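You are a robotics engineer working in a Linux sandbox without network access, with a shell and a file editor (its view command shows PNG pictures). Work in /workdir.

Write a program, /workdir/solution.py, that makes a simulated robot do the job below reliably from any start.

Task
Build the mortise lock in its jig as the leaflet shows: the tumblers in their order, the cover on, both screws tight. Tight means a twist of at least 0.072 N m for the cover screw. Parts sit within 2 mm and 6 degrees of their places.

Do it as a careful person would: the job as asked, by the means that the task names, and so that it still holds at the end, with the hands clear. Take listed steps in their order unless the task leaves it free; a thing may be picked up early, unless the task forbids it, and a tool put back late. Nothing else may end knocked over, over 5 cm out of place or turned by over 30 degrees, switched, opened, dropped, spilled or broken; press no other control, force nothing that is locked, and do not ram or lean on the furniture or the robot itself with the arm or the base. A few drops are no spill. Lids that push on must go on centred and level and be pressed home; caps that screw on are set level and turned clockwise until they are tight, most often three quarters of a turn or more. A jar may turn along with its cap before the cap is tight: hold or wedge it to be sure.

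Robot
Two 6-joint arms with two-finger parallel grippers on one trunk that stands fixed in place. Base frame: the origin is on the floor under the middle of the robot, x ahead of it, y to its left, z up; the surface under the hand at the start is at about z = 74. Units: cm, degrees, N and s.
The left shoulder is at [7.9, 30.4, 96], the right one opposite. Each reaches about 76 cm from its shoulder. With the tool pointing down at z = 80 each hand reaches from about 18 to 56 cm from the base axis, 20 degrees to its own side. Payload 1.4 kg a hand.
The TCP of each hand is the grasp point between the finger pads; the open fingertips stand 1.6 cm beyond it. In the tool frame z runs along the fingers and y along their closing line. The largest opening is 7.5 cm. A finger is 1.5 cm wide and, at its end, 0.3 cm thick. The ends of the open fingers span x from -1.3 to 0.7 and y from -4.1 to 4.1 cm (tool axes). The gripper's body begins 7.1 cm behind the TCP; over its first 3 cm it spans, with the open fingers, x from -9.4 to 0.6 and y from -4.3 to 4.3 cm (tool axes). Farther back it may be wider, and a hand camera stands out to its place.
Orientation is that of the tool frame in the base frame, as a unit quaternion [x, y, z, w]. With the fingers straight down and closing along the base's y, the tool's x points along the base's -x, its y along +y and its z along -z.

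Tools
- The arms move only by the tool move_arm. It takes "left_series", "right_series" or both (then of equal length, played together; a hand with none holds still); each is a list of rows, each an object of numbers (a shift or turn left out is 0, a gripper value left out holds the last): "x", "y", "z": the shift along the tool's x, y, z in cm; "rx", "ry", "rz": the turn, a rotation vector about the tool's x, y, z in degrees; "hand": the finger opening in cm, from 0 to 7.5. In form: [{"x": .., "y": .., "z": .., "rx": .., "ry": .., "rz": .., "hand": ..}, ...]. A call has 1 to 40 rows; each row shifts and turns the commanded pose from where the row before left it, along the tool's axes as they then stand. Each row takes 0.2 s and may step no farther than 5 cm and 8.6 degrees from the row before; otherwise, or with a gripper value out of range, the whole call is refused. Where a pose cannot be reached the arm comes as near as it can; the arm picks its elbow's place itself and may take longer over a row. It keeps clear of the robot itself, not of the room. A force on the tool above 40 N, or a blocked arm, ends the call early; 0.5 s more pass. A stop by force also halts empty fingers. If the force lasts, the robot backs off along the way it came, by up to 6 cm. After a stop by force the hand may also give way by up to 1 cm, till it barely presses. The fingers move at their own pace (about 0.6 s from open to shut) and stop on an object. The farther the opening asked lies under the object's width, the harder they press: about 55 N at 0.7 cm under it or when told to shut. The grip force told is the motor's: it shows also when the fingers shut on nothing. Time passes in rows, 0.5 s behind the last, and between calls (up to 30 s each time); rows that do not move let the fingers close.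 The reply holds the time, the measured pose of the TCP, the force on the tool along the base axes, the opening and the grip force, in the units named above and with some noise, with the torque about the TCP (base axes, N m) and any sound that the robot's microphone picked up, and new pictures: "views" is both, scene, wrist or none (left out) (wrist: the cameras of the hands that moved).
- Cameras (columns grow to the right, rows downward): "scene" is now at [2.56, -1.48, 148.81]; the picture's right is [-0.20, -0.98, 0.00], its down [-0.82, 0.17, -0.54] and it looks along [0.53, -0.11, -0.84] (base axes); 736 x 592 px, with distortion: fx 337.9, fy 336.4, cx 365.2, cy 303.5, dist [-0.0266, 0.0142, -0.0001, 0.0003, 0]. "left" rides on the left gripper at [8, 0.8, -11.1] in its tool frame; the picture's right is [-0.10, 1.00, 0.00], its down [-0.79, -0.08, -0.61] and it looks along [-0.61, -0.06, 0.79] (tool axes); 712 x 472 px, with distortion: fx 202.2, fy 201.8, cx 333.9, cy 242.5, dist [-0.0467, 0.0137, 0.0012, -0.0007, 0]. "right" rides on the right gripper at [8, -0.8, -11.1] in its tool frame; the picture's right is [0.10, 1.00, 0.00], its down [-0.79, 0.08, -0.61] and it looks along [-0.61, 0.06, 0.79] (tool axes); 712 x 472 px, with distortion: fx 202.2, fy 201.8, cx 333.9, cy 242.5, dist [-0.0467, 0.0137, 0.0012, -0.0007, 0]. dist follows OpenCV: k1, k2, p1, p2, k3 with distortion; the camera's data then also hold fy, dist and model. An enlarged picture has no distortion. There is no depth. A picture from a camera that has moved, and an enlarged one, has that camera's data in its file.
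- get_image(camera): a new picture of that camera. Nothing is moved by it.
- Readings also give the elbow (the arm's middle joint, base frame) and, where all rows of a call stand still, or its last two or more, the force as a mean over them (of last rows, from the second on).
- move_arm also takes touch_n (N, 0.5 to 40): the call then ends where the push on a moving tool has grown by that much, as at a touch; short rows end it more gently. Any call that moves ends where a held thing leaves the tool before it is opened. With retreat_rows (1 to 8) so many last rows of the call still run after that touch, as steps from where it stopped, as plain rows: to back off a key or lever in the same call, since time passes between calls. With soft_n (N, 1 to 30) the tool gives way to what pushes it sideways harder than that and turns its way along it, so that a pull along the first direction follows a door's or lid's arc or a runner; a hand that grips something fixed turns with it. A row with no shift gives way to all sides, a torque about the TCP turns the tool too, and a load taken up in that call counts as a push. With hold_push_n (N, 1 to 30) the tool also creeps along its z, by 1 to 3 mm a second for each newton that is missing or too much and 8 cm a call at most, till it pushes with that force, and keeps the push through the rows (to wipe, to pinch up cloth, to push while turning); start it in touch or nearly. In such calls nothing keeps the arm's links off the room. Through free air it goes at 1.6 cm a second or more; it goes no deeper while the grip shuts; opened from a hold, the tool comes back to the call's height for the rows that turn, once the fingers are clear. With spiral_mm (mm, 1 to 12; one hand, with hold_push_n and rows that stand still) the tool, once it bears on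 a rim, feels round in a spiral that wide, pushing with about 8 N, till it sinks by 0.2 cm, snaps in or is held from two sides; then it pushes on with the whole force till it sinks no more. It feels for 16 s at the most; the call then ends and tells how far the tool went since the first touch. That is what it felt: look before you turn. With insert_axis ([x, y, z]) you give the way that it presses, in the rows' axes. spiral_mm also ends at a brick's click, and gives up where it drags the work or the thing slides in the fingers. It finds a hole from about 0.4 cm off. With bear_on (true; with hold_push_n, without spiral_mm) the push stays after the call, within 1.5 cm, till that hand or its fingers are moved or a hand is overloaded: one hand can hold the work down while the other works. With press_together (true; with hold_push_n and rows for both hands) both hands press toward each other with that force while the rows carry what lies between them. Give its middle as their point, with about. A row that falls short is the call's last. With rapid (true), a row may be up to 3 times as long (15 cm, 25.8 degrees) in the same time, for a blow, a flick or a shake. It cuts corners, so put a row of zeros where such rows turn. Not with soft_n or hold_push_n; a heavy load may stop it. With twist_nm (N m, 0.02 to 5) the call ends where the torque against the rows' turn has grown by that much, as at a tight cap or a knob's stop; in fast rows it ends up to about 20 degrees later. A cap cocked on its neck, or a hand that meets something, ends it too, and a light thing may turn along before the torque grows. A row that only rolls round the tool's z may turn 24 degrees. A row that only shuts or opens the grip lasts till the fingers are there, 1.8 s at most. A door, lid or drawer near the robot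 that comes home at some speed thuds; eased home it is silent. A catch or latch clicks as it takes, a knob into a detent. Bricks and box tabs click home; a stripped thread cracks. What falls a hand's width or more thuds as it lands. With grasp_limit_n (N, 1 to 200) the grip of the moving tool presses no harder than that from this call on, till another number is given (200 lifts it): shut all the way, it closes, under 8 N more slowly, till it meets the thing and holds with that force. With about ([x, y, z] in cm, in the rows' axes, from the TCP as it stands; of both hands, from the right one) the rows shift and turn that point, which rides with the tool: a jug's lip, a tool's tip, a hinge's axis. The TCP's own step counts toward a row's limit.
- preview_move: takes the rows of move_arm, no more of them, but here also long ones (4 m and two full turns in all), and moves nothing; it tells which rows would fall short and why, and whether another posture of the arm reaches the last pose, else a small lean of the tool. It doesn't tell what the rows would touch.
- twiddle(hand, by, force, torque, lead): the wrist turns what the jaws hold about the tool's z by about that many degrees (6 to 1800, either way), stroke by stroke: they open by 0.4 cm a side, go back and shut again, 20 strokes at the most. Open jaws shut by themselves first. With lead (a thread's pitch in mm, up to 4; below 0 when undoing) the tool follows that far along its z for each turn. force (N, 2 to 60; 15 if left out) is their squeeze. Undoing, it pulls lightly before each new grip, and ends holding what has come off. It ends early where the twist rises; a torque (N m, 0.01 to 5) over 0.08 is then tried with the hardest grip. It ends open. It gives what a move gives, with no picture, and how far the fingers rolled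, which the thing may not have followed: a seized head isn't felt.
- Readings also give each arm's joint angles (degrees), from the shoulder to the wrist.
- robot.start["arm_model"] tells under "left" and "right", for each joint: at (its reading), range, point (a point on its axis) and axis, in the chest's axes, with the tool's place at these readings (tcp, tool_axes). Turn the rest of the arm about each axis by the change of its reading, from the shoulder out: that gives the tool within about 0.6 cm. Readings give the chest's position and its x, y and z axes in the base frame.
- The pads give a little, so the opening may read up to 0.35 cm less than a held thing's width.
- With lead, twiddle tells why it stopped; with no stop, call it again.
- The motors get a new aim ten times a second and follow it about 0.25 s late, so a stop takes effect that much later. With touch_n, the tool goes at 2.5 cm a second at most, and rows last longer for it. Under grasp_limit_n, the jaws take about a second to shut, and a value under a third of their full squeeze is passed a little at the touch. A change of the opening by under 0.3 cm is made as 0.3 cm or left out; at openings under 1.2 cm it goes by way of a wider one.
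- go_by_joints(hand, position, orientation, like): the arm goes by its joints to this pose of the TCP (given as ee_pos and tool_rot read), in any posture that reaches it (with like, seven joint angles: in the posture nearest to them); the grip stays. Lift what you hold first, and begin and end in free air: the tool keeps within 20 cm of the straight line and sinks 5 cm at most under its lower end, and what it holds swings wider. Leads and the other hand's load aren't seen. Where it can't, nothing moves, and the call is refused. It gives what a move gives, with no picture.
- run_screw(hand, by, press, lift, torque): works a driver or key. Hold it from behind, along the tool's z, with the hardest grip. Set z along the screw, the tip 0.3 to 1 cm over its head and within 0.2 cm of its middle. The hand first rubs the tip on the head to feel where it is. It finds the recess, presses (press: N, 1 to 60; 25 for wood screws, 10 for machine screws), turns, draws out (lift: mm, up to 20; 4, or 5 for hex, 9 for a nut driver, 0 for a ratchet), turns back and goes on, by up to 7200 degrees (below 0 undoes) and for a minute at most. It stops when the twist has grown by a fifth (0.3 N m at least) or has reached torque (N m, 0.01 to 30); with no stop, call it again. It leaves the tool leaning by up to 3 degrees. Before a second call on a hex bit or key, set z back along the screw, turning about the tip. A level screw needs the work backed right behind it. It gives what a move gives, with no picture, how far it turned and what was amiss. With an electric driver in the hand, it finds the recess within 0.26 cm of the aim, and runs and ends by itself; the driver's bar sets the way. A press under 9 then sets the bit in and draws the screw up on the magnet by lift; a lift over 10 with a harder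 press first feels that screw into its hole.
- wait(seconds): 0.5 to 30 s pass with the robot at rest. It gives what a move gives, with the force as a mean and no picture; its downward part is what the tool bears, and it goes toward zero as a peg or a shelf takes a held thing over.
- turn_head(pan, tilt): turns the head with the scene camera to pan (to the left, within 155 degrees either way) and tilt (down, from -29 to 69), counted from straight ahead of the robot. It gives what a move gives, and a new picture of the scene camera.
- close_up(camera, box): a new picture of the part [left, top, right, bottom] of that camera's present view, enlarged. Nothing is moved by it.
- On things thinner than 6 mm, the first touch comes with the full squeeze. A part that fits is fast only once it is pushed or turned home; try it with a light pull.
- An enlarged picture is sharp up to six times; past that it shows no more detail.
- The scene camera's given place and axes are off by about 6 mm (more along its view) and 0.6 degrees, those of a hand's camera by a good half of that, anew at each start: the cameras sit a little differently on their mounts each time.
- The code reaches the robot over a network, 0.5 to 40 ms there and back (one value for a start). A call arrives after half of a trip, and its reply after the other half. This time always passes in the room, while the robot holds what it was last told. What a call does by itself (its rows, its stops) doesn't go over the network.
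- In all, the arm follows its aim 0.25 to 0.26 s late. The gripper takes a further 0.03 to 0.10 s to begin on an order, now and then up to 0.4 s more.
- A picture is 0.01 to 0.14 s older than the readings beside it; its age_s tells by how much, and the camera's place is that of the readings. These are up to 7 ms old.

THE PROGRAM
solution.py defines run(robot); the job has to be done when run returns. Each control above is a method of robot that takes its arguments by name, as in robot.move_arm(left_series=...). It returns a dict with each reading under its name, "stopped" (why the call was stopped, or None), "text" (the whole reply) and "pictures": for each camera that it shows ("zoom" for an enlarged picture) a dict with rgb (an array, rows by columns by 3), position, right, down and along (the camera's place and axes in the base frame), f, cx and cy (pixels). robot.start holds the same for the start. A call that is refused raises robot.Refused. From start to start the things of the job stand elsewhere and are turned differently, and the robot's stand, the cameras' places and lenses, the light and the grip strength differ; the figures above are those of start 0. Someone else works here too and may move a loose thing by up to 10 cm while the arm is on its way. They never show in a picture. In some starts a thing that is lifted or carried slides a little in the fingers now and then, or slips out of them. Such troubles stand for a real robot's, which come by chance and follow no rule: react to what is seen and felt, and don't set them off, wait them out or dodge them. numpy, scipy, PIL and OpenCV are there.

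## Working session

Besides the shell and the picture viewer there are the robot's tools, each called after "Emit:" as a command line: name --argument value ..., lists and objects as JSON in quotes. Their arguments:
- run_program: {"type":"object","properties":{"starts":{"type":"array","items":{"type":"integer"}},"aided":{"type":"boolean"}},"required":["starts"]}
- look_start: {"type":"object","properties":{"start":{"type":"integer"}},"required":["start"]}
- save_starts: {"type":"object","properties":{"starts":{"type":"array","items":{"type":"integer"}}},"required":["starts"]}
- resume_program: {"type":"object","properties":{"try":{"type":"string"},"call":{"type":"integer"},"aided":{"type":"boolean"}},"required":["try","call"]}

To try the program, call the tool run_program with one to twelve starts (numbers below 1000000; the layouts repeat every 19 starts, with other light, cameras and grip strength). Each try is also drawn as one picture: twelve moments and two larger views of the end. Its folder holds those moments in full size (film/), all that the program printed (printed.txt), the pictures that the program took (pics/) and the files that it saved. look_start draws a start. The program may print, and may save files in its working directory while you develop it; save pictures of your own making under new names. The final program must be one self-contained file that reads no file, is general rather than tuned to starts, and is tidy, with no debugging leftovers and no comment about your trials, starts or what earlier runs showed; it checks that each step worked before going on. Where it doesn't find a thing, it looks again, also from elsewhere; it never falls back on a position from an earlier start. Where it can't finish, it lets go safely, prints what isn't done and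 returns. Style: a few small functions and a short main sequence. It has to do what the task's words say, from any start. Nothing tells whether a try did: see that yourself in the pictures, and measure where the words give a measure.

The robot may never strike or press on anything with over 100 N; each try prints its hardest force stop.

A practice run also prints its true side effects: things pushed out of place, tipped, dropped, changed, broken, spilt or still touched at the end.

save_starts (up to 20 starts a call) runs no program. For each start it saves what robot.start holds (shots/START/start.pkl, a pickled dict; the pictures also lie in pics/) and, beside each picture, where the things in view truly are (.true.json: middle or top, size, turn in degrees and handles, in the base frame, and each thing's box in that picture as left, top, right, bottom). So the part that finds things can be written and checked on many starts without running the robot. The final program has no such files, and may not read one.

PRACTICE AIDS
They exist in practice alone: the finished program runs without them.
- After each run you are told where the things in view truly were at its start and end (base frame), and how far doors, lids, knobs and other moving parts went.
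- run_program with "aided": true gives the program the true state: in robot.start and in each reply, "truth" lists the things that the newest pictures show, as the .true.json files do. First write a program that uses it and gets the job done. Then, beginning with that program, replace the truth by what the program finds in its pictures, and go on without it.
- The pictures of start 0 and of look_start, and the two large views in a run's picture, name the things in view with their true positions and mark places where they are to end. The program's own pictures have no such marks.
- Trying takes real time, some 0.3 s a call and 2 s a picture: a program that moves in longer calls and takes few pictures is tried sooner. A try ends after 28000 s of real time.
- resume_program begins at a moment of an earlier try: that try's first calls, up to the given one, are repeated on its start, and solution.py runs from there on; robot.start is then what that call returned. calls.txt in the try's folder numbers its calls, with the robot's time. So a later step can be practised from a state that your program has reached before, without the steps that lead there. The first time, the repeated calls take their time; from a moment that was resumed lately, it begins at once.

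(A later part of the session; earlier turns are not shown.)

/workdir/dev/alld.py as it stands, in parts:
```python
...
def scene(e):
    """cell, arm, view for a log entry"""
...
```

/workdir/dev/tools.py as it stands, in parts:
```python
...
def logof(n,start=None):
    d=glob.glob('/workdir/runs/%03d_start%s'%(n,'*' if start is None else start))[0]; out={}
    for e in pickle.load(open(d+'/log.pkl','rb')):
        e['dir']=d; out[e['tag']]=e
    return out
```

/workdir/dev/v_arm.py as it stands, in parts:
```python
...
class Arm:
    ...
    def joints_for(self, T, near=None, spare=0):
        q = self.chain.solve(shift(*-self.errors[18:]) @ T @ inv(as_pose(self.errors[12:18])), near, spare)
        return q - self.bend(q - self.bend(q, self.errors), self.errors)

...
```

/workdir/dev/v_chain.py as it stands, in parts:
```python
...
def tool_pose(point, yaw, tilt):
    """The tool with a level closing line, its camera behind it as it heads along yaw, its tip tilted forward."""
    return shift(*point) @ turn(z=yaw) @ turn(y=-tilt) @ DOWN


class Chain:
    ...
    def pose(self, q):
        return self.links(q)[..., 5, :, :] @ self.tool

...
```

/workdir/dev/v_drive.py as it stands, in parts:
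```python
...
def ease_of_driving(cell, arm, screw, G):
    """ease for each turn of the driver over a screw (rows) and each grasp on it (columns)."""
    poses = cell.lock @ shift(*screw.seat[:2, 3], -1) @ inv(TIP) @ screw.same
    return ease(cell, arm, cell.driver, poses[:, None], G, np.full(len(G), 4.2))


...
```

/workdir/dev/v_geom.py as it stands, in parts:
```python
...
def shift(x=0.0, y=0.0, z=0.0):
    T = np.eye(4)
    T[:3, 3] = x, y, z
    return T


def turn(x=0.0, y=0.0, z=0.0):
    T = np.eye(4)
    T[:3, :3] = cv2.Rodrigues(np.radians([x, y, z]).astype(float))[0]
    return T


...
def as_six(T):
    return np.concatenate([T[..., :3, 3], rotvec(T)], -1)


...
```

Emit:
run_program --starts '[86,85,97,89,96,100]'

```text
start 86: the program ran to its end; ended at 87 s after 40 calls; force stops 0; side effects: none; picture: runs/055_start86/film.png
truly, at the start (base frame, cm): latch bolt middle [50.2, 38.4, 75.0], turned 105.0 degrees; bolt spring middle [50.3, 22.9, 75.1], turned -99.0 degrees; spindle follower middle [38.2, 9.2, 75.1], turned 25.0 degrees; return rocker middle [37.1, 26.7, 75.2], turned -166.0 degrees; throw cam middle [63.9, 26.9, 74.7], turned -13.0 degrees; clutch motor middle [56.1, 19.0, 75.0], turned 118.0 degrees; deadbolt middle [37.2, -47.8, 75.1], turned -99.0 degrees; brass tumbler middle [44.4, -34.5, 75.4], turned -103.0 degrees; black tumbler middle [43.1, -39.9, 75.4], turned -103.0 degrees; steel tumbler middle [45.7, -29.2, 75.4], turned -103.0 degrees; bolt switch middle [32.8, -41.1, 74.7], turned 174.0 degrees; mortise cover middle [40.5, -10.3, 76.0], turned -73.0 degrees; cover screw middle [58.3, -38.1, 74.7], turned 2.0 degrees; latch parts board middle [46.2, 26.0, 74.5], turned -99.0 degrees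; bolt parts board middle [48.3, -37.0, 74.8], turned -103.0 degrees
truly, at the end (base frame, cm): latch bolt middle [50.2, 38.4, 75.0], turned 105.0 degrees; bolt spring middle [50.3, 22.9, 75.1], turned -99.0 degrees; spindle follower middle [38.2, 9.2, 75.1], turned 25.0 degrees; return rocker middle [37.1, 26.7, 75.2], turned -166.0 degrees; throw cam middle [63.9, 26.9, 74.7], turned -13.0 degrees; clutch motor middle [56.1, 19.0, 75.0], turned 118.0 degrees; brass tumbler middle [44.4, -34.5, 75.4], turned -103.0 degrees; black tumbler middle [43.1, -39.9, 75.4], turned -103.0 degrees; steel tumbler middle [45.7, -29.2, 75.4], turned -103.0 degrees; bolt switch middle [32.8, -41.1, 74.7], turned 174.0 degrees; mortise cover middle [40.5, -10.3, 76.0], turned -73.0 degrees; cover screw middle [58.3, -38.1, 74.7], turned 2.0 degrees; electric cross screwdriver middle [77.4, -30.2, 89.9], turned -122.0 degrees; way bar (green end pushed in: it drives in; red: o middle [77.0, -29.9, 84.8], slid to 0.5 (shut -0.5, open 0.5); cross screwdriver middle [73.0, -37.1, 84.1], turned -123.0 degrees; electric cross screwdriver shaft middle [77.5, -30.1, 79.5], turned to 0.0 degrees (shut 0.0, open 360.0)
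truly, parts that move: way bar (green end pushed in: it drives in; red: o slides from -5 (shut) to 5 (open) mm: 5 at the start, 5 to 5 on the way, 5 at the end; electric cross screwdriver shaft turns from 0 (shut) to 360 (open) degrees: 0 at the start, 0 to 0 on the way, 0 at the end

start 85: the program ran to its end; ended at 192 s after 117 calls; force stops 0; side effects: none; picture: runs/055_start85/film.png
truly, at the start (base frame, cm): latch bolt middle [59.2, 31.9, 75.1], turned -99.0 degrees; bolt spring middle [55.2, 18.2, 75.1], turned -106.0 degrees; spindle follower middle [43.7, 16.7, 75.6], turned 128.0 degrees; return rocker middle [35.2, 32.0, 74.7], turned -117.0 degrees; throw cam middle [35.2, 26.8, 74.7], turned -109.0 degrees; clutch motor middle [42.6, 44.3, 74.7], turned 160.0 degrees; deadbolt middle [53.0, -52.0, 74.8], turned 95.0 degrees; black tumbler middle [38.7, -37.0, 75.4], turned -90.0 degrees; steel tumbler middle [38.7, -26.0, 75.5], turned -90.0 degrees; bolt switch middle [52.7, -35.9, 75.2], turned 6.0 degrees; mortise cover middle [36.6, -27.1, 76.3], turned -98.0 degrees; cover screw middle [28.5, -38.5, 74.3], turned -171.0 degrees; cover screw middle [44.4, -57.9, 74.3], turned -119.0 degrees; cover plate rest middle [36.5, -5.0, 74.7], turned -90.0 degrees; bolt parts board middle [43.0, -33.0, 74.8], turned -90.0 degrees; mortise case middle [50.3, -5.0, 76.0], turned -90.0 degrees
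truly, at the end (base frame, cm): latch bolt middle [59.2, 31.9, 75.1], turned -99.0 degrees; bolt spring middle [55.2, 18.2, 75.1], turned -106.0 degrees; spindle follower middle [43.7, 16.7, 75.6], turned 128.0 degrees; return rocker middle [35.2, 32.0, 74.7], turned -117.0 degrees; throw cam middle [35.2, 26.8, 74.7], turned -109.0 degrees; clutch motor middle [42.6, 44.3, 74.7], turned 160.0 degrees; deadbolt middle [53.0, -52.0, 74.8], turned 95.0 degrees; black tumbler middle [38.7, -37.0, 75.4], turned -90.0 degrees; bolt switch middle [52.7, -35.9, 75.2], turned 6.0 degrees; mortise cover middle [36.6, -27.1, 76.3], turned -98.0 degrees; cover screw middle [28.5, -38.5, 74.3], turned -171.0 degrees; cover screw middle [44.4, -57.9, 74.3], turned -119.0 degrees; electric cross screwdriver middle [70.3, -28.8, 89.9], turned -101.0 degrees; way bar (green end pushed in: it drives in; red: o middle [69.8, -28.5, 84.8], slid to 0.5 (shut -0.5, open 0.5); cross screwdriver middle [68.6, -36.6, 84.1], turned -101.0 degrees; electric cross screwdriver shaft middle [70.3, -28.5, 79.5], turned to -25.6 degrees (shut 0.0, open 360.0)
truly, parts that move: way bar (green end pushed in: it drives in; red: o slides from -5 (shut) to 5 (open) mm: 5 at the start, 5 to 5 on the way, 5 at the end; electric cross screwdriver shaft turns from 0 (shut) to 360 (open) degrees: -0.4 at the start, -25.6 to -0.4 on the way, -25.6 at the end

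start 97: the program ran to its end; ended at 160 s after 93 calls; force stops 0; side effects: none; picture: runs/055_start97/film.png
truly, at the start (base frame, cm): latch bolt middle [60.7, 17.6, 75.2], turned 1.0 degrees; bolt spring middle [55.0, 22.2, 75.1], turned -83.0 degrees; spindle follower middle [44.4, 5.0, 75.1], turned 41.0 degrees; return rocker middle [53.9, 30.4, 75.2], turned -171.0 degrees; throw cam middle [34.2, 26.2, 74.7], turned -21.0 degrees; clutch motor middle [35.6, 19.4, 74.7], turned 64.0 degrees; deadbolt middle [56.3, -27.8, 75.2], turned 42.0 degrees; brass tumbler middle [45.8, -33.5, 75.4], turned -86.0 degrees; black tumbler middle [46.2, -39.0, 75.4], turned -86.0 degrees; steel tumbler middle [45.4, -28.0, 75.4], turned -86.0 degrees; bolt switch middle [36.5, -42.3, 74.7], turned 22.0 degrees; mortise cover middle [39.0, -9.9, 76.2], turned 99.0 degrees; cover plate rest middle [39.1, -8.6, 74.7], turned -88.0 degrees; bolt parts board middle [50.2, -34.7, 74.8], turned -86.0 degrees; latch parts board middle [50.3, 24.0, 74.5], turned -83.0 degrees; mortise case middle [55.3, -5.0, 76.0], turned -90.0 degrees
truly, at the end (base frame, cm): latch bolt middle [60.7, 17.6, 75.2], turned 1.0 degrees; bolt spring middle [55.0, 22.2, 75.1], turned -83.0 degrees; spindle follower middle [44.4, 5.0, 75.1], turned 41.0 degrees; return rocker middle [53.9, 30.4, 75.2], turned -171.0 degrees; throw cam middle [34.2, 26.2, 74.7], turned -21.0 degrees; clutch motor middle [35.6, 19.4, 74.7], turned 64.0 degrees; deadbolt middle [56.3, -27.8, 75.2], turned 42.0 degrees; brass tumbler middle [45.8, -33.5, 75.4], turned -86.0 degrees; black tumbler middle [46.2, -39.0, 75.4], turned -86.0 degrees; steel tumbler middle [45.4, -28.0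, 75.4], turned -86.0 degrees; bolt switch middle [36.5, -42.3, 74.7], turned 22.0 degrees; mortise cover middle [39.0, -9.9, 76.2], turned 99.0 degrees; cover screw middle [61.0, -18.6, 74.8], turned -151.0 degrees; electric cross screwdriver middle [68.0, -31.6, 89.9], turned -59.0 degrees; way bar (green end pushed in: it drives in; red: o middle [67.6, -31.8, 84.8], slid to 0.5 (shut -0.5, open 0.5); cross screwdriver middle [72.4, -38.6, 84.1], turned -59.0 degrees
truly, parts that move: way bar (green end pushed in: it drives in; red: o slides from -5 (shut) to 5 (open) mm: 5 at the start, 5 to 5 on the way, 5 at the end; electric cross screwdriver shaft turns from 0 (shut) to 360 (open) degrees: 0 at the start, -0.2 to 0.4 on the way, 0.4 at the end

start 89: the program ran to its end; ended at 126 s after 73 calls; force stops 0; side effects: mortise tools power is still touched; picture: runs/055_start89/film.png
truly, at the start (base frame, cm): latch bolt middle [58.6, 17.1, 75.1], turned -104.0 degrees; bolt spring middle [50.3, 18.6, 75.1], turned -84.0 degrees; spindle follower middle [37.0, 19.5, 75.6], turned 150.0 degrees; return rocker middle [46.5, 30.4, 75.2], turned -129.0 degrees; throw cam middle [63.4, 29.0, 74.7], turned 19.0 degrees; clutch motor middle [46.4, 23.9, 75.2], turned -177.0 degrees; deadbolt middle [53.7, -34.9, 75.2], turned -117.0 degrees; brass tumbler middle [43.4, -37.1, 75.4], turned -95.0 degrees; black tumbler middle [42.9, -42.6, 75.4], turned -95.0 degrees; steel tumbler middle [43.9, -31.6, 75.4], turned -95.0 degrees; bolt switch middle [41.2, -58.0, 74.7], turned -94.0 degrees; mortise cover middle [39.8, -7.0, 76.2], turned -85.0 degrees; cover screw middle [41.8, -19.3, 74.3], turned -12.0 degrees; cover screw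 middle [48.6, -43.9, 74.9], turned 4.0 degrees; latch parts board middle [45.6, 20.6, 74.5], turned -84.0 degrees; bolt parts board middle [47.6, -39.0, 74.8], turned -95.0 degrees
truly, at the end (base frame, cm): latch bolt middle [58.6, 17.1, 75.1], turned -104.0 degrees; bolt spring middle [50.3, 18.6, 75.1], turned -84.0 degrees; spindle follower middle [37.0, 19.5, 75.6], turned 150.0 degrees; return rocker middle [46.5, 30.4, 75.2], turned -129.0 degrees; throw cam middle [63.4, 29.0, 74.7], turned 19.0 degrees; clutch motor middle [46.4, 23.9, 75.2], turned -177.0 degrees; deadbolt middle [53.7, -34.9, 75.2], turned -117.0 degrees; brass tumbler middle [43.4, -37.1, 75.4], turned -95.0 degrees; black tumbler middle [42.9, -42.6, 75.4], turned -95.0 degrees; steel tumbler middle [43.9, -31.6, 75.4], turned -95.0 degrees; mortise cover middle [39.8, -7.0, 76.2], turned -85.0 degrees; cover screw middle [41.8, -19.3, 74.3], turned -12.0 degrees; cover screw middle [48.6, -43.9, 74.9], turned 4.0 degrees; electric cross screwdriver middle [71.0, -35.9, 91.2], turned -113.0 degrees; way bar (green end pushed in: it drives in; red: o middle [70.3, -35.5, 86.2], slid to 0.5 (shut -0.5, open 0.5); cross screwdriver middle [67.6, -43.4, 84.1], turned -112.0 degrees
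truly, parts that move: way bar (green end pushed in: it drives in; red: o slides from -5 (shut) to 5 (open) mm: 5 at the start, 5 to 5 on the way, 5 at the end

start 96: the program ran to its end; ended at 157 s after 94 calls; force stops 0; side effects: none; picture: runs/055_start96/film.png
truly, at the start (base frame, cm): latch bolt middle [48.7, 18.3, 74.8], turned -23.0 degrees; bolt spring middle [38.0, 20.1, 75.1], turned -90.0 degrees; spindle follower middle [19.9, 17.3, 75.1], turned 12.0 degrees; return rocker middle [27.7, 37.3, 74.7], turned 41.0 degrees; throw cam middle [40.2, 26.3, 75.2], turned -89.0 degrees; clutch motor middle [34.2, 16.3, 75.2], turned -132.0 degrees; deadbolt middle [38.5, -27.8, 75.2], turned 180.0 degrees; brass tumbler middle [28.7, -31.5, 75.4], turned -90.0 degrees; black tumbler middle [28.7, -37.0, 75.4], turned -90.0 degrees; steel tumbler middle [28.7, -26.0, 75.5], turned -90.0 degrees; bolt switch middle [19.3, -36.7, 74.7], turned -123.0 degrees; mortise cover middle [25.6, -16.8, 76.2], turned 112.0 degrees; cover screw middle [29.0, -41.4, 74.9], turned -76.0 degrees; cover screw middle [44.9, -23.7, 74.3], turned -163.0 degrees; electric cross screwdriver middle [54.7, -28.1, 89.9], turned -56.0 degrees; way bar (green end pushed in: it drives in; red: o middle [54.3, -28.3, 84.8], slid to 0.5 (shut -0.5, open 0.5)
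truly, at the end (base frame, cm): latch bolt middle [48.7, 18.3, 74.8], turned -23.0 degrees; bolt spring middle [38.0, 20.1, 75.1], turned -90.0 degrees; spindle follower middle [19.9, 17.3, 75.1], turned 12.0 degrees; return rocker middle [27.7, 37.3, 74.7], turned 41.0 degrees; throw cam middle [40.2, 26.3, 75.2], turned -89.0 degrees; clutch motor middle [34.2, 16.3, 75.2], turned -132.0 degrees; deadbolt middle [38.5, -27.8, 75.2], turned 180.0 degrees; brass tumbler middle [28.7, -31.5, 75.4], turned -90.0 degrees; black tumbler middle [28.7, -37.0, 75.4], turned -90.0 degrees; steel tumbler middle [28.7, -26.0, 75.5], turned -90.0 degrees; bolt switch middle [19.3, -36.7, 74.7], turned -123.0 degrees; mortise cover middle [25.6, -16.8, 76.2], turned 112.0 degrees; cover screw middle [29.0, -41.4, 74.9], turned -76.0 degrees; cover screw middle [44.9, -23.7, 74.3], turned -163.0 degrees; electric cross screwdriver middle [54.8, -27.7, 89.9], turned -56.0 degrees; way bar (green end pushed in: it drives in; red: o middle [54.3, -28.1, 84.9], slid to 0.5 (shut -0.5, open 0.5)
truly, parts that move: way bar (green end pushed in: it drives in; red: o slides from -5 (shut) to 5 (open) mm: 5 at the start, 5 to 5 on the way, 5 at the end

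start 100: the program ran to its end; ended at 145 s after 93 calls; force stops 0; side effects: none; picture: runs/055_start100/film.png
truly, at the start (base frame, cm): latch bolt middle [58.3, 9.7, 74.8], turned -19.0 degrees; bolt spring middle [48.0, 15.1, 75.1], turned -90.0 degrees; spindle follower middle [58.2, 31.0, 75.1], turned 50.0 degrees; return rocker middle [54.4, 20.6, 75.1], turned 155.0 degrees; throw cam middle [36.5, 9.1, 75.2], turned -71.0 degrees; clutch motor middle [31.4, 6.1, 74.7], turned -39.0 degrees; deadbolt middle [34.5, -43.3, 75.1], turned -4.0 degrees; brass tumbler middle [41.0, -37.0, 75.4], turned -91.0 degrees; black tumbler middle [40.9, -42.5, 75.4], turned -91.0 degrees; steel tumbler middle [41.1, -31.5, 75.4], turned -91.0 degrees; bolt switch middle [47.0, -57.5, 74.7], turned -104.0 degrees; mortise cover middle [36.9, -9.1, 76.2], turned 89.0 degrees; cover screw middle [35.0, -32.5, 74.6], turned 141.0 degrees; cover screw middle [60.6, -21.7, 74.3], turned -110.0 degrees; bolt parts board middle [45.3, -38.6, 74.8], turned -91.0 degrees; cover plate rest middle [37.3, -6.1, 74.7], turned -92.0 degrees
truly, at the end (base frame, cm): latch bolt middle [58.3, 9.7, 74.8], turned -19.0 degrees; bolt spring middle [48.0, 15.1, 75.1], turned -90.0 degrees; spindle follower middle [58.2, 31.0, 75.1], turned 50.0 degrees; return rocker middle [54.4, 20.6, 75.1], turned 155.0 degrees; throw cam middle [36.5, 9.1, 75.2], turned -71.0 degrees; clutch motor middle [31.4, 6.1, 74.7], turned -39.0 degrees; deadbolt middle [34.5, -43.3, 75.1], turned -4.0 degrees; brass tumbler middle [41.0, -37.0, 75.4], turned -91.0 degrees; black tumbler middle [40.9, -42.5, 75.4], turned -91.0 degrees; steel tumbler middle [41.1, -31.5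, 75.4], turned -91.0 degrees; bolt switch middle [47.0, -57.5, 74.7], turned -104.0 degrees; mortise cover middle [36.9, -9.1, 76.2], turned 89.0 degrees; cover screw middle [60.6, -21.7, 74.3], turned -110.0 degrees; electric cross screwdriver middle [65.4, -36.4, 89.9], turned -48.0 degrees; way bar (green end pushed in: it drives in; red: o middle [65.1, -36.6, 84.8], slid to 0.5 (shut -0.5, open 0.5); cross screwdriver middle [69.4, -43.5, 84.1], turned -62.0 degrees
truly, parts that move: way bar (green end pushed in: it drives in; red: o slides from -5 (shut) to 5 (open) mm: 5 at the start, 5 to 5 on the way, 5 at the end
```

```bash
cd /workdir/dev; head -30 /tmp/top.txt; for s in 86 85 89; do echo "== $s"; ./lg 055_start$s " lock 0\|guesses\|noted\|post_obs\|^right j\|^left\|^chest" | awk '/===== driver/{f=1} f{print; n++} n>60{exit}'; done
```

```text
== 86
31 ===== driver
33 refine 0033r q .76 [-.1 -.57 -.27 -.17 -.2 -.48]
35 refine 0035r q .72 [-.03 .03 -.01 -.09 -.42 .88]
38 grip 0 4.6 50.0
39 grip 7.5 7.5 .1
40 take_driver:1714 < run:2061 Setback('the fingers did not close on the driver')
40 ===== end
== 85
30 ===== driver
32 refine 0032r q .84 [-.11 -.59 .02 -.35 .02 -.21]
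34 refine 0034r q .80 [-.07 .1 -.01 .27 .4 .62]
37 grip 0 4.17 57.7
38 took h-11 t60 [ 4.16 45.24 73.22 -.94 103.25 6.35]
38 draw [.06 .02 .36] [-.02 -.16 -. ] [-2.6, .2, -5.2] [.01, -.14, .01]
39 draw [.09 -.02 .95] [-.06 -.05 .09] [-.4, .2, -3.7] [-.03, -.06, .0]
40 draw [.08 -.02 2.09] [-.09 -.4 .11] [-1.4, -.2, -5.4] [.01, -.14, .03]
41 draw [.05 -.07 3.22] [-.08 -.31 .1 ] [.9, .7, -4.4] [.01, -.11, .0]
42 draw [-.01 .05 4.67] [.05 -.01 -.1 ] [-2.9, -.4, -5.0] [.03, -.08, .0]
43 draw [-.02 .05 5.87] [.11 .08 -.21] [.7, -.1, -5.3] [.03, -.09, .04]
44 draw [-.44 -.05 7.58] [.07 .66 -.01] [-2.9, -.4, -4.9] [.0, -.08, -.01]
45 draw [-.04 -.15 8.75] [-.26 -.04 -.01] [-3.8, -.2, -3.0] [.01, .0, -.04]
46 refine 0046r q .78 [.06 -.01 .02 . -.28 .01]
47 held [ -4.35 -.01 -2.6 .02 -120.55 .07] [-3.7, -.1, -4.0]
49 refine 0049r q .80 [. .01 -. .07 .03 -. ]
49 refine rack q .83 [-.06 -.18 .4 -.35 -.32 .17]
53 settle 12,17,89 1,1,20 -1,3,60
54 rack [.23 -.1 5.8 ]
57 settle 5,13,31
58 rack [1.24 .08 6.26]
62 settle 23,31,115 7,-4,84
63 rack [1.46 .02 6.32]
68 settle 16,5,110 58,18,135 2,12,51
69 rack [1.4 -.05 6.26]
74 settle 48,2,141 -7,-7,61 3,-4,31
75 rack [.53 -.19 5.16]
76 lower [.56 -.02 5.11] [-.34 -.48 .51]
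77 lower [.57 -.05 3.32] [-.27 -.81 .31]
78 lower [.52 .01 2.17] [.1 -.86 -.14]
79 lower [.52 -.03 .84] [.01 -.75 -.2 ]
80 lower [.53 .02 .14] [.16 -.86 -.24]
82 grip 7.5 7.47 .0
84 free [2.5, -.7, .7]
86 refine 0086r q .85 [.26 -.35 -.27 .79 -.63 -.65]
88 refine 0088r q .80 [. -.01 -.15 .02 .36 .51]
91 grip 0 4.17 57.2
92 took h-11 t60 [ 3.73 44.2 75.61 -3.12 102.44 7. ]
92 draw [.13 .04 .39] [.13 -.27 .21] [3.6, .6, -3.5] [.0, .04, -.03]
93 draw [.13 .01 1.1 ] [-.03 -.25 . ] [-.6, -.1, -4.4] [.04, -.05, .03]
94 draw [.14 .01 2.02] [-. -.51 .16] [-.1, -.3, -5.1] [.03, -.06, .03]
95 draw [.02 .12 3.07] [-.02 -.1 .01] [-4.0, -1.2, -5.6] [.05, -.14, .08]
96 draw [-.04 -.12 4.31] [-. -.1 .01] [2.3, .9, -5.0] [-.02, -.12, -.01]
97 draw [-.01 -.05 5.73] [-.01 -.1 .01] [-.3, .0, -4.8] [.02, -.1, .01]
98 draw [-.3 -.05 7.54] [-.11 .42 .05] [-.1, -.5, -4.9] [.01, -.08, .01]
99 draw [-.18 -.08 8.6 ] [-.02 .25 -.16] [-3.3, .4, -3.6] [.02, -.04, .01]
100 refine 0100r q .77 [.09 -.03 .01 -.23 -.83 .01]
101 held [ -4.3 -. -2.62 -.06 -120.99 -.04] [-4.3, -.1, -4.2]
103 refine 0103r q .79 [-.02 -.01 . -.03 .32 .01]
103 refine rack q .83 [-.01 -.01 -.05 -.05 -.13 .24]
108 settle -10,-1,12 18,8,114 -6,7,41 7,8,42
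109 rack [. -.16 4.27]
110 lower [.08 .03 3.48] [-.18 .27 .27]
111 lower [.12 -.06 2.08] [-.11 -.15 .08]
112 lower [-.04 -.08 .91] [-.11 .36 -.09]
113 lower [.09 .02 -.09] [-.1 .01 .08]
115 grip 7.5 7.47 .2
117 free [3.1, .4, .4]
117 ===== end
== 89
30 ===== driver
32 refine 0032r q .84 [-.11 -.22 .14 -.26 .32 -.1 ]
34 refine 0034r q .84 [-.03 -.34 -.16 .05 .37 .05]
37 grip 0 4.19 54.5
38 took h-24 t66 [-.29 47.06 74.27 -8.59 111.96 8.96]
38 draw [.11 .03 .35] [.06 -.18 .05] [2.1, .8, -2.5] [.03, -.02, -.03]
39 draw [.08 .09 .87] [.09 -.02 .06] [-.1, -.6, -6.5] [.0, -.1, .02]
40 draw [.08 .14 1.97] [.05 -.43 .22] [4.9, .8, -4.2] [.11, -.07, .0]
41 draw [.06 -.01 3.02] [.13 -.19 -.04] [4.7, .0, -5.3] [.03, -.07, .0]
42 draw [. .01 3.91] [.16 -.04 -.04] [-5.2, .0, -5.6] [.03, -.11, -.01]
43 draw [-.09 .11 5.54] [.09 -.02 .06] [-4.1, .2, -5.9] [.12, -.13, -.07]
44 draw [-.49 -.1 7.08] [-.23 .72 .16] [.4, -.7, -4.5] [.02, -.1, .0]
45 draw [.08 -.04 8.78] [-.17 -.23 .2 ] [-3.1, .6, -4.8] [.0, -.08, .05]
46 refine 0046r q .76 [.08 -.02 -.01 -.25 -.74 -. ]
47 held [ -4.47 . -2.17 .06 -114.77 .07] [-2.7, .6, -2.8]
49 refine 0049r q .80 [.02 .01 -.01 -.15 -.39 -.06]
49 refine rack q .81 [-.12 -.28 .48 -.34 .03 .15]
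51 settle 23,11,78
52 rack [.11 -.27 4.3 ]
53 lower [.12 -.03 3.48] [-.25 .21 .14]
54 lower [.18 -.26 2.48] [-.31 -.13 .17]
55 lower [.12 -.07 .69] [-.1 .02 -.15]
56 lower [.15 .05 -.29] [-.07 .02 . ]
58 grip 7.5 7.47 .1
60 free [2.8, -.6, -.3]
62 refine 0062r q .84 [.1 -.1 -.32 .93 .92 .67]
64 refine 0064r q .83 [-.03 -.29 -.18 .25 .6 .3 ]
67 grip 0 4.19 55.0
68 took h-23 t65 [-1.06 47.28 72.93 -6.72 109.66 9.21]
68 draw [.1 -.03 .29] [-.06 -.31 -.01] [-1.5, 1.4, -4.9] [-.03, -.07, -.02]
69 draw [-.11 -.02 .57] [-.05 .27 -.06] [-.2, .6, -6.3] [-.1, -.46, -.01]
70 draw [-.14 -.02 .66] [.01 .32 .11] [2.0, .7, -7.0] [-.09, -.39, -.03]
71 draw [-.6 .02 .84] [.08 .98 .2 ] [1.5, .5, -7.8] [-.07, -.36, .04]
72 draw [-.69 .13 1.43] [.18 1.22 .09] [-1.4, .3, -7.9] [-.13, -.34, .05]
73 STOPPED move_arm stopped in row 3 (right hand): the arm was blocked; the commanded pose is now the measured one
73 BLOCKED clock: 126.1
right_ee_pos: [70.81, -36.03, 94.56]
right_tool_rot: [.166, .821, -.104, .536]
right_ft_force: [-.2, -.5, -1.7]
right_ft_torque: [-.21, -.38, .04]
right_gripper_width: 4.19
right_gripper_force: 54.7
right_joint angles: [-1.0, 46.4, .0, 70.6, -1.7, 109.4, 9.4]
right_elbow: [27.1, -30.39, 114.2]
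73 follow:692 < glide:711 < move:721 < draw_out:1733 < run:2063 Setback('the right arm was stopped: stopped in row 3 (right hand): the arm was blocked; the commanded pose is now the measured one')
73 ===== end
```

```bash
cd /workdir/dev; cat > t21.py <<'E'
from alld import *
import alld
alld.say=lambda *a: None
for n,s in (54,'86'),(55,'86'):
  L=logof(n,s); cell,_,_=scene(L['end']); arm=cell.arms[1]; d=cell.driver; d.pose=cell.rack@d.seat
  print(arm.chain.low,arm.chain.high,as_six(d.pose))
  for tw in 0,10:
    for depth in 3.5,5,6.5:
      out=[]
      for tilt in range(66,100,6):
        G=tool_pose((0,0,-depth),0,tilt)
        q=arm.joints_for(d.pose@turn(z=tw)@G); q2=arm.joints_for(shift(z=8.2)@d.pose@turn(z=tw)@G)
        e=[ease_of_driving(cell,arm,s,G[None]).max() for s in cell.screws]
        out.append('t%d e%.0f/%.0f j4 %.0f %.1f %.1f'%(tilt,q[2],q2[2],q[3],*e))
      print(tw,depth,' | '.join(out))
E
python3 t21.py; for s in 97 96 100; do echo "== $s"; ./lg 055_start$s " lock 0\|guesses\|noted\|post_obs\|^right j\|^left\|^chest\|lower" | awk '/===== driver/{f=1} f{print; n++} n>70{exit}' | grep "took\|rack\|Setback\|held\|grip 0"; done
```

```text
[-110.  -83.   30.  -83.    7. -113.] [110. 113. 170.  83. 173. 113.] [ 77.456 -30.207  96.6    -0.001  -0.018 -32.138]
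0 3.5 t66 enan/nan j4 nan 4.6 4.6 | t72 enan/nan j4 nan 4.4 4.4 | t78 e32/nan j4 -0 4.2 4.2 | t84 e43/nan j4 -16 4.0 4.0 | t90 e49/41 j4 -30 -inf -inf | t96 e50/46 j4 -42 -inf -inf
0 5 t66 enan/nan j4 nan 4.6 4.6 | t72 enan/nan j4 nan 4.4 4.4 | t78 e35/nan j4 -3 4.2 4.2 | t84 e44/33 j4 -19 4.0 4.0 | t90 e49/43 j4 -32 -inf -inf | t96 e50/48 j4 -44 -inf -inf
0 6.5 t66 enan/nan j4 nan 4.6 4.6 | t72 enan/nan j4 nan 4.4 4.4 | t78 e36/nan j4 -5 4.2 4.2 | t84 e45/36 j4 -21 4.0 4.0 | t90 e49/45 j4 -34 -inf -inf | t96 e49/49 j4 -45 -inf -inf
10 3.5 t66 enan/nan j4 nan 4.6 4.6 | t72 e35/nan j4 6 4.4 4.4 | t78 e48/nan j4 -10 4.2 4.2 | t84 e55/46 j4 -24 4.0 4.0 | t90 e59/54 j4 -36 -inf -inf | t96 e61/58 j4 -47 -inf -inf
10 5 t66 enan/nan j4 nan 4.6 4.6 | t72 e38/nan j4 2 4.4 4.4 | t78 e49/36 j4 -13 4.2 4.2 | t84 e56/48 j4 -26 4.0 4.0 | t90 e60/55 j4 -38 -inf -inf | t96 e61/59 j4 -48 -inf -inf
10 6.5 t66 enan/nan j4 nan 4.6 4.6 | t72 e40/nan j4 -0 4.4 4.4 | t78 e50/40 j4 -15 4.2 4.2 | t84 e56/51 j4 -28 4.0 4.0 | t90 e59/57 j4 -39 -inf -inf | t96 e60/60 j4 -50 -inf -inf
[-110.  -83.   30.  -83.    7. -113.] [110. 113. 170.  83. 173. 113.] [ 77.464 -30.208  96.6     0.     -0.018 -32.126]
0 3.5 t66 enan/nan j4 nan 4.6 4.6 | t72 enan/nan j4 nan 4.4 4.4 | t78 e32/nan j4 0 4.2 4.2 | t84 e43/nan j4 -16 4.0 4.0 | t90 e48/40 j4 -30 -inf -inf | t96 e50/46 j4 -42 -inf -inf
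0 5 t66 enan/nan j4 nan 4.6 4.6 | t72 enan/nan j4 nan 4.4 4.4 | t78 e34/nan j4 -3 4.2 4.2 | t84 e44/32 j4 -19 4.0 4.0 | t90 e49/43 j4 -32 -inf -inf | t96 e49/48 j4 -44 -inf -inf
0 6.5 t66 enan/nan j4 nan 4.6 4.6 | t72 enan/nan j4 nan 4.4 4.4 | t78 e36/nan j4 -5 4.2 4.2 | t84 e45/36 j4 -21 4.0 4.0 | t90 e48/45 j4 -34 -inf -inf | t96 e49/49 j4 -45 -inf -inf
10 3.5 t66 enan/nan j4 nan 4.6 4.6 | t72 e35/nan j4 6 4.4 4.4 | t78 e48/nan j4 -10 4.2 4.2 | t84 e55/46 j4 -24 4.0 4.0 | t90 e59/54 j4 -36 -inf -inf | t96 e61/58 j4 -47 -inf -inf
10 5 t66 enan/nan j4 nan 4.6 4.6 | t72 e38/nan j4 3 4.4 4.4 | t78 e49/36 j4 -13 4.2 4.2 | t84 e56/48 j4 -26 4.0 4.0 | t90 e60/55 j4 -38 -inf -inf | t96 e61/59 j4 -48 -inf -inf
10 6.5 t66 enan/nan j4 nan 4.6 4.6 | t72 e40/nan j4 -0 4.4 4.4 | t78 e50/40 j4 -15 4.2 4.2 | t84 e56/51 j4 -28 4.0 4.0 | t90 e59/57 j4 -39 -inf -inf | t96 e60/60 j4 -50 -inf -inf
== 97
37 grip 0 4.17 54.0
38 took h30 t68 [-9.1 49.55 72.34 -1.71 53.62 -13.61]
47 held [ -4.68 -. -1.96 -.11 -112.14 -.07] [.1, .4, -4.7]
49 refine rack q .82 [-.61 -.09 .38 -1.15 -.19 -.12]
53 rack [.28 .07 5.05]
69 grip 0 4.17 53.9
70 took h31 t66 [-8.75 49.2 71.12 2.06 54.31 -16.42]
79 held [ -4.59 -. -2.16 -. -113.93 .02] [-4.8, 1.0, -4.3]
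81 refine rack q .81 [.19 .08 -.23 .54 .05 1.09]
84 rack [.04 .05 4.44]
== 96
37 grip 0 4.18 57.3
38 took h35 t36 [-2.03 33.8 76.04 43.77 69.08 -29.56]
47 held [ -2.05 -.02 -2.92 -.09 -144.47 -.02] [-3.8, -1.3, -4.7]
49 refine rack q .85 [-.31 -.36 -.1 .01 -.12 .1 ]
53 rack [.19 .03 4.83]
69 grip 0 4.18 57.5
70 took h47 t36 [-2.49 36.43 70.55 50.65 63.66 -42.59]
78 held [ -1.98 -.02 -2.89 .04 -142.87 .23] [-5.2, -.2, -4.6]
80 refine rack q .85 [-.03 -.02 .04 -.02 -.01 -.09]
85 rack [.21 .08 4.48]
== 100
36 grip 0 4.21 54.6
37 took h27 t54 [-13.32 43.63 69.93 17.19 56.03 -28.71]
45 held [ -3.89 -.01 -2.94 .24 -124.63 .29] [-4.8, .9, -5.4]
47 refine rack q .84 [-.02 -1.04 .43 -.82 -.3 -.37]
52 rack [-.23 .01 3.93]
67 grip 0 4.19 55.1
68 took h27 t57 [-14.27 42.04 75.32 10.27 53.44 -26.71]
76 held [ -4.06 -.01 -2.82 .03 -123.55 .13] [-3.8, .5, -4.3]
78 refine rack q .83 [-.02 -.03 .05 -.07 -.02 .03]
85 rack [-.07 .13 4.18]
```

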